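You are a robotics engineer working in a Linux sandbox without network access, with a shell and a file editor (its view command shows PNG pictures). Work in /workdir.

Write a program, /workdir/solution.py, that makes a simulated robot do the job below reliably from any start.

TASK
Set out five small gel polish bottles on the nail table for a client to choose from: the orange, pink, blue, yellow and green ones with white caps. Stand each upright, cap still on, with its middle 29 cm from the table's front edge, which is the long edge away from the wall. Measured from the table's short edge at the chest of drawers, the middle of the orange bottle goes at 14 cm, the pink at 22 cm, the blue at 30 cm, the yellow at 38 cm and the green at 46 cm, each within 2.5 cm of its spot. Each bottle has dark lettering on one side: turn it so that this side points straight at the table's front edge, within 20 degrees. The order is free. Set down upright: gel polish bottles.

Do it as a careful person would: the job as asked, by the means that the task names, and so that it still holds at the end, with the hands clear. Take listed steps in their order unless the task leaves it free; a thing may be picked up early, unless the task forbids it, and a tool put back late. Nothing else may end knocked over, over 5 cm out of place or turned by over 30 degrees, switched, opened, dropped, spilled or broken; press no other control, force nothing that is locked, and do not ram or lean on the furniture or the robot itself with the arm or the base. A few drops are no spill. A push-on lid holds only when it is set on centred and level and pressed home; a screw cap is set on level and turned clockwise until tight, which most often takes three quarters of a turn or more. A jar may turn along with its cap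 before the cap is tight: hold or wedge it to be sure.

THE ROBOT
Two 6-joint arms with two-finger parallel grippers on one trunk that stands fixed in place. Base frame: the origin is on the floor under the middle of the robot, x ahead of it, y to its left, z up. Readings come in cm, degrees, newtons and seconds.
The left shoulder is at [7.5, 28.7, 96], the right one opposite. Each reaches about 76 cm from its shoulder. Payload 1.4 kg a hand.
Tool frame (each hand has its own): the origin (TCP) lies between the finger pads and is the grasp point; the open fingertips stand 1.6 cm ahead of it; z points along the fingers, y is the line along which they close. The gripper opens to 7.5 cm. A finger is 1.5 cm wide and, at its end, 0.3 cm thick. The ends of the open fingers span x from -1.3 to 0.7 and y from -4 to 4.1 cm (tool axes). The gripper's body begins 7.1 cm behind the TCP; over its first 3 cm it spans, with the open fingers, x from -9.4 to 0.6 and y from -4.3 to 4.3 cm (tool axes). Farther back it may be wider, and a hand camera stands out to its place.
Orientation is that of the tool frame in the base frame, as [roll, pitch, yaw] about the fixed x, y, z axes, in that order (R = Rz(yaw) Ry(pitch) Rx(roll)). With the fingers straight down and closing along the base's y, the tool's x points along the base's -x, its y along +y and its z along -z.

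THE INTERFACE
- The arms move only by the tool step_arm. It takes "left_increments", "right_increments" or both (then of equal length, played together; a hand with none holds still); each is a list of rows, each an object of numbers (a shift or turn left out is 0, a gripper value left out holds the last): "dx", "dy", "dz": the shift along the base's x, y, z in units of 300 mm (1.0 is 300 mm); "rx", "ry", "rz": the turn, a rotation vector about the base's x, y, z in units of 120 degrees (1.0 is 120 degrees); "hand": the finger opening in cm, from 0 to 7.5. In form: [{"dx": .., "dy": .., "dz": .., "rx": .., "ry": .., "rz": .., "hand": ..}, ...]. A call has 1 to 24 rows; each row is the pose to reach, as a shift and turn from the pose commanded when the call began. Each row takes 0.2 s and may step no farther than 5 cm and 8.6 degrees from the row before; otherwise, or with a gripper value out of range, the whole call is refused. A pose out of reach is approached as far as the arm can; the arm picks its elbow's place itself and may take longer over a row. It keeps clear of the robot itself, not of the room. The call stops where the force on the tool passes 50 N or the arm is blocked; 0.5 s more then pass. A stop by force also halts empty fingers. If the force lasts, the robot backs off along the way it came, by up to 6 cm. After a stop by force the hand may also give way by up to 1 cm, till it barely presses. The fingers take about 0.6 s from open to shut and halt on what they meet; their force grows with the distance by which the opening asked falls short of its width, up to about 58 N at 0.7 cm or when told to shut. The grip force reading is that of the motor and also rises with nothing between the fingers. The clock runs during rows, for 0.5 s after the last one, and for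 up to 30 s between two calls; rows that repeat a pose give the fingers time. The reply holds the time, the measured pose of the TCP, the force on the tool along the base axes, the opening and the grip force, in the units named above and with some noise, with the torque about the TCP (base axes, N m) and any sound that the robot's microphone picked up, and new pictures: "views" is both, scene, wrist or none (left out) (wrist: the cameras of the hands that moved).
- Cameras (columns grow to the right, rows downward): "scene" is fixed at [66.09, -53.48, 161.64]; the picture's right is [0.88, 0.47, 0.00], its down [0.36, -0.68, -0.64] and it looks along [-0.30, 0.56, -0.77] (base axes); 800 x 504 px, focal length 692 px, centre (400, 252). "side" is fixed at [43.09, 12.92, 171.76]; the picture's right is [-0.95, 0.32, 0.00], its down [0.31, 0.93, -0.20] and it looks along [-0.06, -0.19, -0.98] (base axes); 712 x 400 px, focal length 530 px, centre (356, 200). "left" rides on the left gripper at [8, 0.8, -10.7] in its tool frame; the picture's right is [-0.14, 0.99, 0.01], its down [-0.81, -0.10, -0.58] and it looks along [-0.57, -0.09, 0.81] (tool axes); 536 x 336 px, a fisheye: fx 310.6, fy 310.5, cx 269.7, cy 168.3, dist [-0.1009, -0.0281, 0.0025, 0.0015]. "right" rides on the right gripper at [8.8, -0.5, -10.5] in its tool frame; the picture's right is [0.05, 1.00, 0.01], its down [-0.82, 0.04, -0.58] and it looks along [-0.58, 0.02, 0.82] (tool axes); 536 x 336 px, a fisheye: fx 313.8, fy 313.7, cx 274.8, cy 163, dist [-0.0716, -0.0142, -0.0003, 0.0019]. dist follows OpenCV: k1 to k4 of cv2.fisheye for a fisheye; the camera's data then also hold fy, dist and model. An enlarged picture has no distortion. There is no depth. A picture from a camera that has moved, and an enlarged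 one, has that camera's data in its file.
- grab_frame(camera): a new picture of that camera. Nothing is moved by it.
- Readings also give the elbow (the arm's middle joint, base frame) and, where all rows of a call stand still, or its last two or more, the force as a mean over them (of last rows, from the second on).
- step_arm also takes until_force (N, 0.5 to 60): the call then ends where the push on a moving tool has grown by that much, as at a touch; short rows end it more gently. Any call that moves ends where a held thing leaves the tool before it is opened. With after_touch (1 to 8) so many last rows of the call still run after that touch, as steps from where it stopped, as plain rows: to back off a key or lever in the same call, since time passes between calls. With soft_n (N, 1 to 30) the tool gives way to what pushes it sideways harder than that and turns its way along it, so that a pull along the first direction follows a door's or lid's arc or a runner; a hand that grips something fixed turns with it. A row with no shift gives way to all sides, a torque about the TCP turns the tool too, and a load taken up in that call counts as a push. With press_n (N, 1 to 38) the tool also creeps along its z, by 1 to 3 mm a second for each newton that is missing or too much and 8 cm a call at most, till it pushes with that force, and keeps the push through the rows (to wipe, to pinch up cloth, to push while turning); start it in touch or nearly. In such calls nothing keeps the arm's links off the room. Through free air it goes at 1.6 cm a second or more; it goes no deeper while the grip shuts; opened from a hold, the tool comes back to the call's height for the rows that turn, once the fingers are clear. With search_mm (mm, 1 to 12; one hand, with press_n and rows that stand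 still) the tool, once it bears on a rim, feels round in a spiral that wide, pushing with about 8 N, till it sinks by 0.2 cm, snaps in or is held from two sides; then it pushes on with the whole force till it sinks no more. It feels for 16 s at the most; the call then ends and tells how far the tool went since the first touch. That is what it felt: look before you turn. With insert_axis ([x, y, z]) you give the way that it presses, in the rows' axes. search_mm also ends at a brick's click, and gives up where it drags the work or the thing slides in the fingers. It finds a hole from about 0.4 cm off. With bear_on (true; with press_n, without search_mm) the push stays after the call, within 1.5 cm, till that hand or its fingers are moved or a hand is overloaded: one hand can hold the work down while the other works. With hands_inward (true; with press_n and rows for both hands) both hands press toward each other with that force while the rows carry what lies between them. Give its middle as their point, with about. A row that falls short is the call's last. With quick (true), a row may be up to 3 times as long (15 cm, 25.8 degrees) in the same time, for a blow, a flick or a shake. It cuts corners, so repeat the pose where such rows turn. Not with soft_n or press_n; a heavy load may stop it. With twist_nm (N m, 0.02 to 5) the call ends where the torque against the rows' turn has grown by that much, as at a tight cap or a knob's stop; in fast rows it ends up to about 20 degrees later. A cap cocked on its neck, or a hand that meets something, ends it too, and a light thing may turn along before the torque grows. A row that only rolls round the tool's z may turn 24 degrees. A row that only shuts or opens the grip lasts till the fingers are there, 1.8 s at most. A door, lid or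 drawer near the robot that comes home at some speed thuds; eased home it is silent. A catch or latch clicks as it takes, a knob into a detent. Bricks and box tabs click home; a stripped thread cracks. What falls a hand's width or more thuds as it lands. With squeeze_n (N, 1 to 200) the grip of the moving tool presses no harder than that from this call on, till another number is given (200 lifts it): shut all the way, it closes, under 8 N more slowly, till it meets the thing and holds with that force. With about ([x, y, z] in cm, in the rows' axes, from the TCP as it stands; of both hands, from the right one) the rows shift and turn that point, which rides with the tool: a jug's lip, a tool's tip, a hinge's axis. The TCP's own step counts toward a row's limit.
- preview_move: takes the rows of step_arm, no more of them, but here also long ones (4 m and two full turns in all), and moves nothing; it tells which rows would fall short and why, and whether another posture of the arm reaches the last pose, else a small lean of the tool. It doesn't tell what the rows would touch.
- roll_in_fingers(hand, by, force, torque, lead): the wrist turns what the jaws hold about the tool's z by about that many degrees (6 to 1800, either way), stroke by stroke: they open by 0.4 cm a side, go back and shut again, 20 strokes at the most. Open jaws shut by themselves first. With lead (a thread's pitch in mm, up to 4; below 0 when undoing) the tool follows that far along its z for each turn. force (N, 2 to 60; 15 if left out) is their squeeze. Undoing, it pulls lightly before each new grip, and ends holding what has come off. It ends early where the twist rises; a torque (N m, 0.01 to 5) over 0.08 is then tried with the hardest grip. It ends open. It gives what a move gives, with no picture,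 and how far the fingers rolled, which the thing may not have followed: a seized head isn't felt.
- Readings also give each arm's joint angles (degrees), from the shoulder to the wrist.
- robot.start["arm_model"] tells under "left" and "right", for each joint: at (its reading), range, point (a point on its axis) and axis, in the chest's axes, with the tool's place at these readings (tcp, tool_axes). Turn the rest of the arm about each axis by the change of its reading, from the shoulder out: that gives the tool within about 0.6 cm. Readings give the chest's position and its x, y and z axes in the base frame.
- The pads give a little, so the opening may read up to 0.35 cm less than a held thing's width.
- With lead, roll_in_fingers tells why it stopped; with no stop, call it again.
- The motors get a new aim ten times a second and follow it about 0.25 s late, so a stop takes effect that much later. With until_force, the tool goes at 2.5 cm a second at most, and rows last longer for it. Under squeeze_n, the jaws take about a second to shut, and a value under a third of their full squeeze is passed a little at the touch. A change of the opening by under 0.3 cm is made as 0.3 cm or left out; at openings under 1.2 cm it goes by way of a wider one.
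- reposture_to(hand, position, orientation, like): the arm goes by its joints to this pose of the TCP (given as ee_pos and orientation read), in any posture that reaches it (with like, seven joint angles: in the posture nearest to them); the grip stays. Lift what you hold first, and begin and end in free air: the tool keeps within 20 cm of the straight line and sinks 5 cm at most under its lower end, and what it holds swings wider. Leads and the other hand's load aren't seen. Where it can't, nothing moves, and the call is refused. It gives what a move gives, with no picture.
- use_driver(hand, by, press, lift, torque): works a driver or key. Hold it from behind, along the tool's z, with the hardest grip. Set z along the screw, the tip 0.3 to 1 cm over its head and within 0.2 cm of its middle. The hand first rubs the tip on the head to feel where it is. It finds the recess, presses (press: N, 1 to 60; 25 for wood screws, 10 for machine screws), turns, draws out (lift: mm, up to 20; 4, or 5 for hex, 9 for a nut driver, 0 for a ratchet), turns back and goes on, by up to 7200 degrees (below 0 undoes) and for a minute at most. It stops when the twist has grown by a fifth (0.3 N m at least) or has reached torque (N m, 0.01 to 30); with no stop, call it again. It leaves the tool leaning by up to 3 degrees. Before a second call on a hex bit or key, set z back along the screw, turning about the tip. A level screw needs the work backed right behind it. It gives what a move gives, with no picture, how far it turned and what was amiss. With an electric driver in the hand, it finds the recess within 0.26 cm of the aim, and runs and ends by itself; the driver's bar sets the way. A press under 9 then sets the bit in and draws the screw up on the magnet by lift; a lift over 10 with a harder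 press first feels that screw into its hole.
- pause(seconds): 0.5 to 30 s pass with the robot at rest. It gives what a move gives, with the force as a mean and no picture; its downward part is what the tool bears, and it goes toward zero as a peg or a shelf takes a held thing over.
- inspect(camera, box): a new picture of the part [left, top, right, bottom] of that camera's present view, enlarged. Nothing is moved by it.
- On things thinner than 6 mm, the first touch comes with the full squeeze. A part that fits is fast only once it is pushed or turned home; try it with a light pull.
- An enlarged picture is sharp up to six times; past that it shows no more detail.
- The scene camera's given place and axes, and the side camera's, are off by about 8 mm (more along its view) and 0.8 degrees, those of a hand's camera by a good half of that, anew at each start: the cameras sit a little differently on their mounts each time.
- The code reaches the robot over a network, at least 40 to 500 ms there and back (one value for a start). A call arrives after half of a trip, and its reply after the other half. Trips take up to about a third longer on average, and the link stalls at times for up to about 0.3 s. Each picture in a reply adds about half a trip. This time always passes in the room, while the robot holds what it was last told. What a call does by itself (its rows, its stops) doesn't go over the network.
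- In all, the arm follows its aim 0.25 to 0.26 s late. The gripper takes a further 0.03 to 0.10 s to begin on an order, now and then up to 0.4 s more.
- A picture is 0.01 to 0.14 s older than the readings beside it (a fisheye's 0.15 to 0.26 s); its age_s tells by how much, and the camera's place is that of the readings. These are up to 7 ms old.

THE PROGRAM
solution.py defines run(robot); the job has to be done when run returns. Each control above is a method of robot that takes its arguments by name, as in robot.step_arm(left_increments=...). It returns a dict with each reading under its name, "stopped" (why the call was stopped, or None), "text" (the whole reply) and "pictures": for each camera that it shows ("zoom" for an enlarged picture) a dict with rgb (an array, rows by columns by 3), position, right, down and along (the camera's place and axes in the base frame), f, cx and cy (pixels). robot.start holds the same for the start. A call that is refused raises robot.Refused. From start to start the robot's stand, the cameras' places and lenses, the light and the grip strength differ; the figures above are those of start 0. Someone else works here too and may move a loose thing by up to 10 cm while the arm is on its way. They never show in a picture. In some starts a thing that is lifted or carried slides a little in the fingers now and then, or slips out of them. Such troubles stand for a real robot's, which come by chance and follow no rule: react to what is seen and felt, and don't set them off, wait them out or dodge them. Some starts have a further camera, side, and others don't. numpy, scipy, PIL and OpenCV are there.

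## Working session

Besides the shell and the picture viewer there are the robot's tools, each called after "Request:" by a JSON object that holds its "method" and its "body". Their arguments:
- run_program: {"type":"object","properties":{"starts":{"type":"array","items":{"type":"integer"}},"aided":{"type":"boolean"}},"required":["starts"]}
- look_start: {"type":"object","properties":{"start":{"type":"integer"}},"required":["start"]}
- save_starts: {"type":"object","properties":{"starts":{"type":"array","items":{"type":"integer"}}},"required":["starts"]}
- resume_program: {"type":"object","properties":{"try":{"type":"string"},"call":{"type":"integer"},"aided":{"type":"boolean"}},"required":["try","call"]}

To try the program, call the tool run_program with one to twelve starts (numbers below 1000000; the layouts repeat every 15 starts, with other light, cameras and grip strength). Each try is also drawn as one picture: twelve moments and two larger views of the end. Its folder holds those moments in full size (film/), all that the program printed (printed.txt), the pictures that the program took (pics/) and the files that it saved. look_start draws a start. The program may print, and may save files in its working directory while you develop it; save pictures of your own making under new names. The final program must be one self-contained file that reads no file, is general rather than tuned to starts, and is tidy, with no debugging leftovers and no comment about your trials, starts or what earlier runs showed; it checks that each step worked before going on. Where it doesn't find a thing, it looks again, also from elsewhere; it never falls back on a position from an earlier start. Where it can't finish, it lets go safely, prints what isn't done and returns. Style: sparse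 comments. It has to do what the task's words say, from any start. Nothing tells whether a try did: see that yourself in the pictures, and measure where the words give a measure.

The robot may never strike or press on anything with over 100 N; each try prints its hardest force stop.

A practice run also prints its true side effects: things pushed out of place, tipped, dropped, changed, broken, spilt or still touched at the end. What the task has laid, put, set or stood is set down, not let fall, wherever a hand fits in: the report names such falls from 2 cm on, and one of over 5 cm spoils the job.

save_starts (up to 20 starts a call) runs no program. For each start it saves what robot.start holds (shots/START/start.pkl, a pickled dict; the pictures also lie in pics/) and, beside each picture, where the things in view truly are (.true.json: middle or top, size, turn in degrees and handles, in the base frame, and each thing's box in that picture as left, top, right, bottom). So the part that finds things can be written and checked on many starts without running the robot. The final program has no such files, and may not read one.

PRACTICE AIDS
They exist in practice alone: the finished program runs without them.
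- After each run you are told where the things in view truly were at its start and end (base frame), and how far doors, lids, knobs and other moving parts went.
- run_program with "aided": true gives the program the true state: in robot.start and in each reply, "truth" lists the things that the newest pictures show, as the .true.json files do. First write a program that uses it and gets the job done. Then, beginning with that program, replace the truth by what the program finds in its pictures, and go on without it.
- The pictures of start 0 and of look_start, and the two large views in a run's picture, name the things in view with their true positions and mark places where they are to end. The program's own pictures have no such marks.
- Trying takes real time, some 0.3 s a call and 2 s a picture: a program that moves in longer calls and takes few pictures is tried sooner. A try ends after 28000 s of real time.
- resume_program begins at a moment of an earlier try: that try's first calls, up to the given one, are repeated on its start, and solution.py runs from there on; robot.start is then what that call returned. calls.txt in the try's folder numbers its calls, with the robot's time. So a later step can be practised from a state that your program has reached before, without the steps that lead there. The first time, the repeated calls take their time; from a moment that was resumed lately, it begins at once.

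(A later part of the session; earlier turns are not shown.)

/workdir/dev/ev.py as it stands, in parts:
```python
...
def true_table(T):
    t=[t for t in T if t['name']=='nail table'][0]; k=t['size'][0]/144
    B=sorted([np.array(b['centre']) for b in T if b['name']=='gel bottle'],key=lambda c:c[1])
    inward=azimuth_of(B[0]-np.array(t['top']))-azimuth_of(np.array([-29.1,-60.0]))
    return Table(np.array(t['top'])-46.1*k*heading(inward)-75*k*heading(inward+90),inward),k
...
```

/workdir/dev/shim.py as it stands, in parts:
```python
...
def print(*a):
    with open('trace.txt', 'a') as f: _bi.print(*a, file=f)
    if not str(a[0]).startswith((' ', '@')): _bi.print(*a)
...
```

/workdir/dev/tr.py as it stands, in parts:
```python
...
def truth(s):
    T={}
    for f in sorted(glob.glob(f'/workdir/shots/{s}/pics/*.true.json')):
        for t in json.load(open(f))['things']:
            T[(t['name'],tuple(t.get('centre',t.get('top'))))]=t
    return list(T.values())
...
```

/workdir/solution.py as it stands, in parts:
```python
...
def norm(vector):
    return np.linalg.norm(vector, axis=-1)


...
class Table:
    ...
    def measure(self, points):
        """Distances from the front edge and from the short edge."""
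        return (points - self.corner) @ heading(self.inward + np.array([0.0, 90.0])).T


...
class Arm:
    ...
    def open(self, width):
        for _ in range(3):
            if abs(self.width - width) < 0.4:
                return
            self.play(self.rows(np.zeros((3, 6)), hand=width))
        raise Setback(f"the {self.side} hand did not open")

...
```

```bash
cd /workdir
cat > dev/final.py <<'E'
import sys; sys.path.insert(0,'/workdir/dev')
import numpy as np, ev, tr
D={
300:(-86,[(58.8,-16.8,-85),(58.6,-9.2,-86),(58.0,-1.4,-86),(57.5,6.6,-85),(57.0,15.0,-87)],(71.8,45.1)),
301:(-86,[(60.4,-14.5,-86),(59.6,-5.9,-87),(59.3,0.5,-84),(58.6,9.1,-85),(57.4,17.0,-86)],(71.5,46.3)),
302:(-94,[(48.6,-14.4,-93),(49.5,-6.4,-93),(50.3,0.4,-92),(50.8,8.4,-91),(51.3,16.6,-93)],(69.9,44.9)),
303:(-87,[(56.6,-8.1,-87),(56.3,-1.4,-86),(55.7,6.5,-86),(55.6,14.6,-85),(54.7,22.9,-87)],(69.8,53.3)),
304:(-84,[(56.9,-5.7,-82),(55.9,1.6,-84),(55.0,9.8,-84),(54.2,17.6,-84),(53.5,26.0,-85)],(66.9,56.6)),
305:(-90,[(51.2,-13.5,-88),(51.5,-5.6,-87),(51.0,1.8,-91),(50.7,10.1,-91),(51.4,18.5,-92)],(67.7,47.1)),
306:(-95,[(49.8,-16.3,-92),(51.5,-8.3,-92),(51.6,-0.9,-96),(51.9,7.2,-95),(53.0,15.4,-96)],(72.9,43.9)),
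307:(-95,[(55.1,-18.8,-95),(55.6,-10.9,-94),(56.6,-2.7,-93),(56.8,4.4,-95),(57.8,12.7,-96)],(76.4,40.4)),
308:(-95,[(48.2,-19.8,-94),(49.4,-12.0,-94),(50.1,-4.0,-93),(50.7,3.6,-93),(51.5,11.9,-94)],(70.8,39.7)),
309:(-84,[(52.3,-11.6,-82),(52.1,-3.5,-83),(51.0,3.7,-86),(50.2,11.9,-86),(49.9,20.0,-87)],(63.6,50.8)),
310:(-90,[(55.8,-20.3,-87),(56.5,-12.0,-86),(56.7,-3.7,-86),(55.7,3.4,-91),(55.8,11.5,-89)],(72.3,41.1)),
311:(-86,[(53.1,-10.0,-84),(53.3,-2.3,-85),(52.4,4.9,-84),(52.0,13.2,-84),(51.3,21.1,-85)],(65.8,51.9)),
312:(-95,[(52.9,-15.8,-95),(54.2,-8.1,-96),(54.8,-0.4,-95),(55.4,7.7,-93),(55.8,15.9,-95)],(75.3,43.4)),
}
for s,(yaw,B,top) in D.items():
    T=tr.truth(s%15); tb,k=ev.true_table(T); t=[t for t in T if t['name']=='nail table'][0]
    e=np.array([tb.measure(np.array([b[0],b[1],0]))-[29,a] for b,a in zip(B,(14,22,30,38,46))])
    print(s,'k %.3f'%k,'top diff %.2f'%np.hypot(*(np.array(t['top'][:2])-top)),np.round(np.linalg.norm(e,axis=1),1),'deg',[b[2]-yaw for b in B])
E
python3 dev/final.py; cmp solution.py runs/028_start312/solution.py && echo same
python3 - <<'E'
from PIL import Image
ims=[Image.open(f'/workdir/runs/028_start{s}/film.png').crop((300,700,640,1000)) for s in range(301,313)]
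W=Image.new('RGB',(340*4,300*3))
for i,m in enumerate(ims): W.paste(m,(340*(i%4),300*(i//4)))
W.save('/workdir/dev/ends.png')
E
for s in 301 304 310; do ls runs/028_start$s/pics | grep png | tail -6; done; for s in $(seq 301 312); do echo $s side=$(ls runs/028_start$s/pics | grep -c side.png) shuts=$(grep -c squeeze_n runs/028_start$s/calls.txt); done
```

```text
300 k 1.000 top diff 0.10 [0.1 0.5 0.6 0.6 0.4] deg [1, 0, 0, 1, -1]
301 k 0.984 top diff 0.00 [0.5 0.8 1.1 0.6 0.3] deg [0, -1, 2, 1, 0]
302 k 1.000 top diff 0.00 [0.6 0.5 0.8 0.8 0.6] deg [1, 1, 2, 3, 1]
303 k 1.000 top diff 0.00 [0.6 0.8 0.9 1.  0.5] deg [0, 1, 1, 2, 0]
304 k 1.000 top diff 0.00 [0.3 0.4 0.2 0.3 0.3] deg [2, 0, 0, 0, -1]
305 k 1.000 top diff 0.00 [0.5 0.6 0.2 0.2 0.8] deg [2, 3, -1, -1, -2]
306 k 1.016 top diff 0.00 [0.3 1.  0.5 0.2 0.4] deg [3, 3, -1, 0, -1]
307 k 1.000 top diff 0.10 [0.5 0.4 0.8 0.5 0.6] deg [0, 1, 2, 0, -1]
308 k 1.000 top diff 0.00 [0.4 0.4 0.4 0.7 0.4] deg [1, 1, 2, 2, 1]
309 k 1.000 top diff 0.10 [0.3 0.4 0.5 0.3 0.5] deg [2, 1, -2, -2, -3]
310 k 1.000 top diff 0.00 [0.3 0.9 1.2 0.6 0.6] deg [3, 4, 4, -1, 1]
311 k 1.000 top diff 0.00 [0.3 0.6 0.9 0.7 0.7] deg [2, 1, 2, 2, 1]
312 k 1.000 top diff 0.00 [0.2 0.5 0.6 0.4 0.1] deg [0, -1, 0, 2, 0]
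same
251_zoom.png
258_zoom.png
262_scene.png
263_right.png
264_left.png
265_side.png
275_zoom.png
285_zoom.png
288_scene.png
289_right.png
290_left.png
291_side.png
218_zoom.png
227_zoom.png
230_scene.png
231_right.png
232_left.png
233_side.png
301 side=9 shuts=0
302 side=7 shuts=0
303 side=8 shuts=0
304 side=9 shuts=0
305 side=7 shuts=0
306 side=7 shuts=0
307 side=7 shuts=0
308 side=7 shuts=0
309 side=7 shuts=0
310 side=7 shuts=0
311 side=7 shuts=0
312 side=7 shuts=0
```

View /workdir/dev/ends.png

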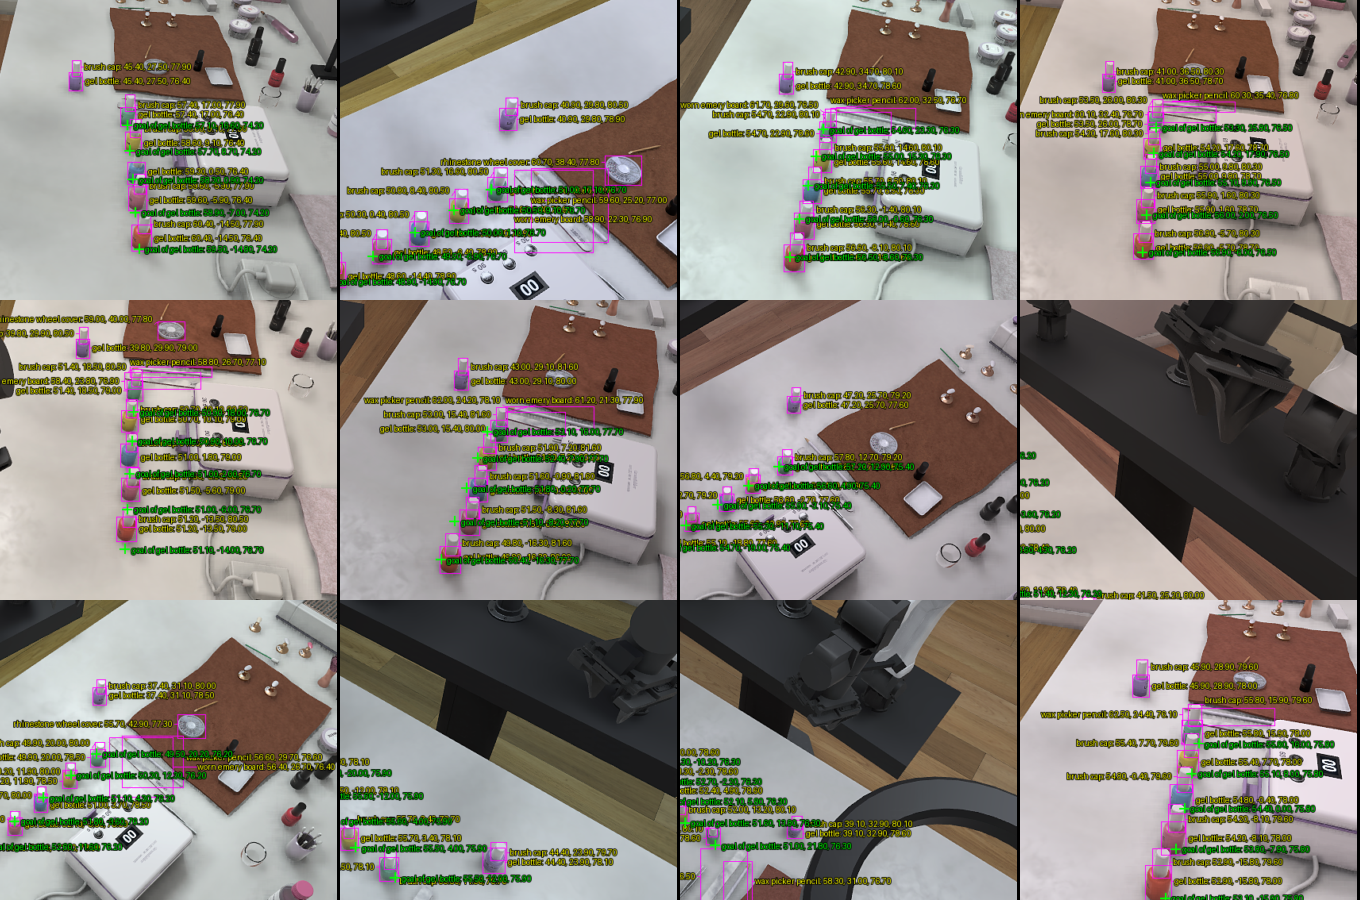

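```bash
cd /workdir && python3 - <<'E'
from PIL import Image
import glob
W=Image.new('RGB',(536*3,336*4))
for i,s in enumerate(range(301,313)):
    f=sorted(glob.glob(f'runs/028_start{s}/pics/*_right.png'))[-1]
    m=Image.open(f); w,h=m.size
    W.paste(m.crop((int(w*.3),int(h*.1),int(w*.95),int(h*.75))).resize((536,336),Image.LANCZOS),(536*(i%3),336*(i//3)))
W.save('dev/ends2.png')
E
sed -n 1,12p runs/028_start301/calls.txt | cut -c1-150; ls runs/028_start301/pics | grep -E "side.png"
```

```text
1 3.0 s step_arm
2 5.1 s step_arm
3 5.3 s grab_frame
4 5.6 s grab_frame
5 5.8 s grab_frame
6 6.1 s grab_frame
7 7.2 s inspect
8 7.5 s inspect
9 7.8 s inspect
10 8.1 s inspect
11 8.4 s inspect
12 8.6 s inspect
000_side.png
007_side.png
024_side.png
035_side.png
089_side.png
139_side.png
182_side.png
223_side.png
265_side.png
```

View /workdir/dev/ends2.png

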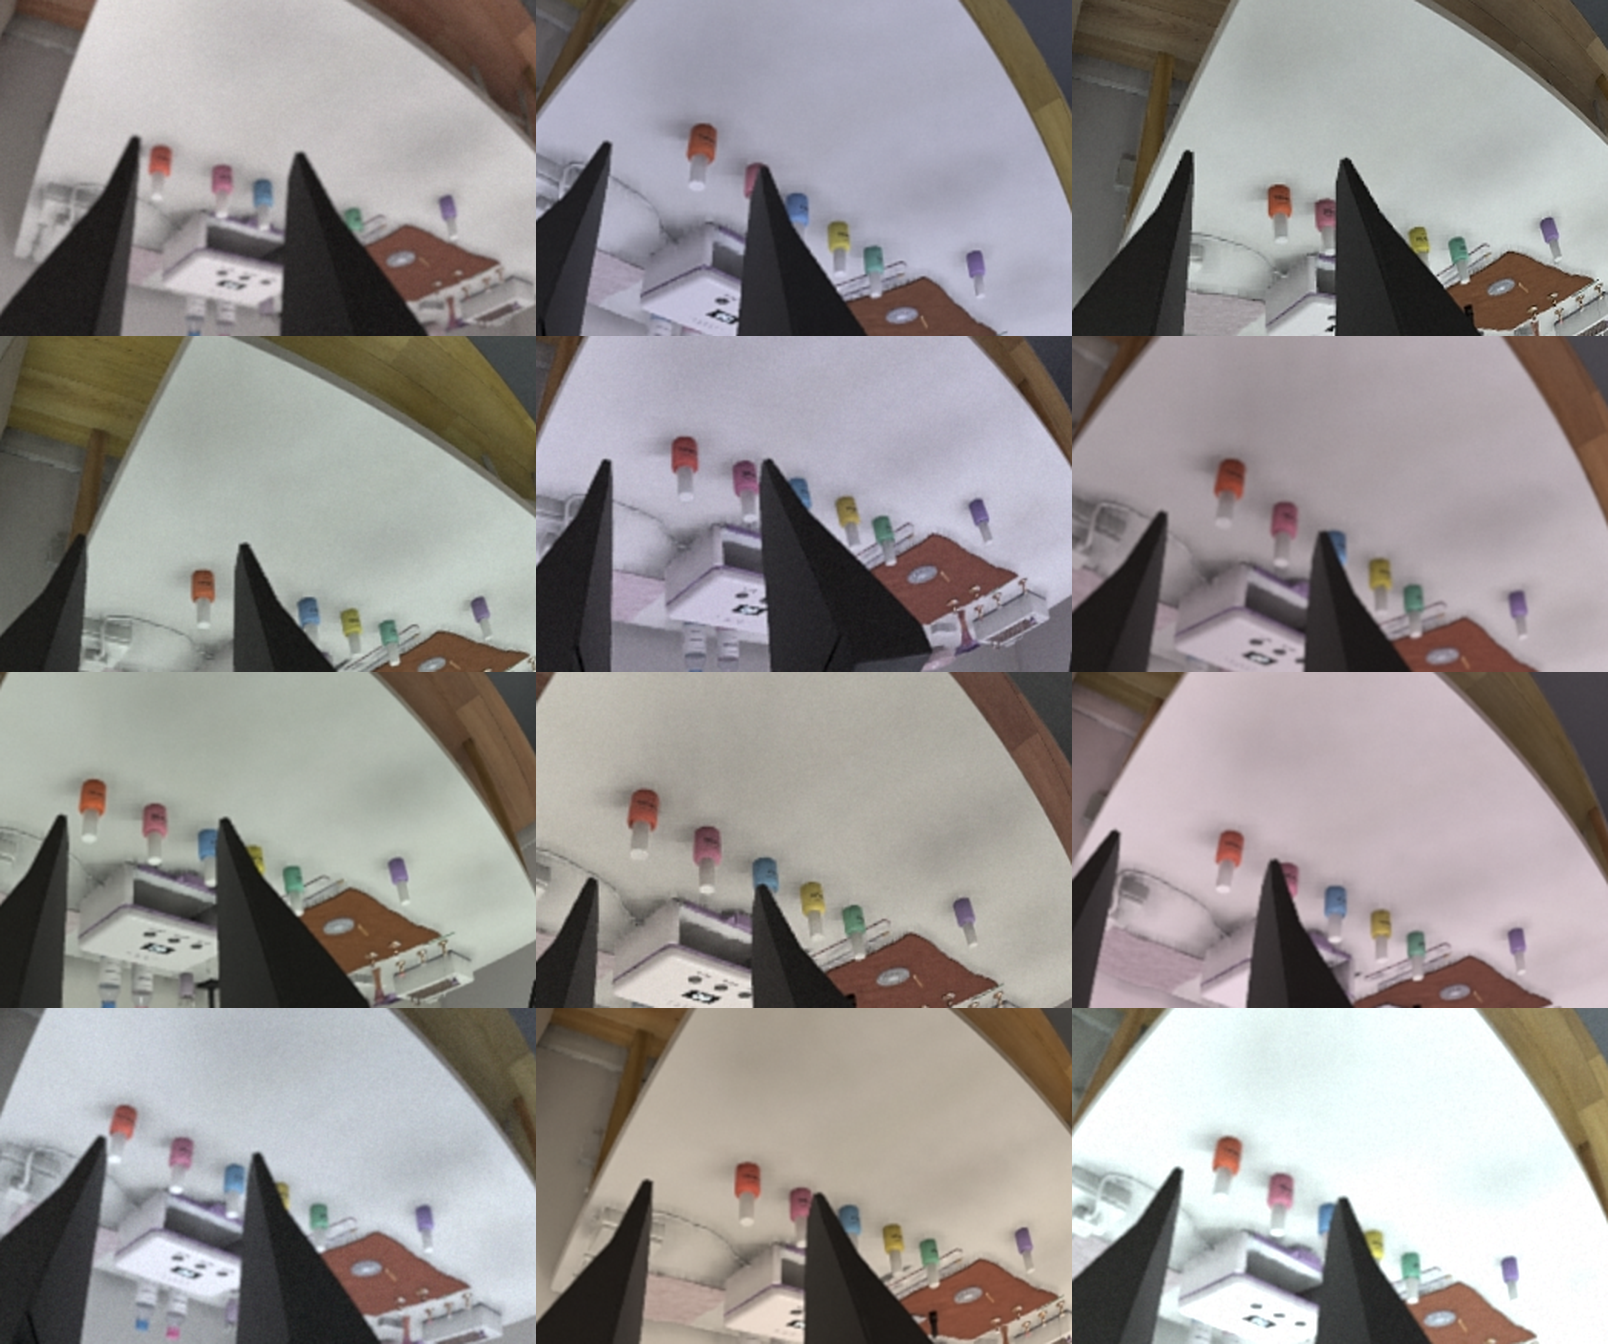

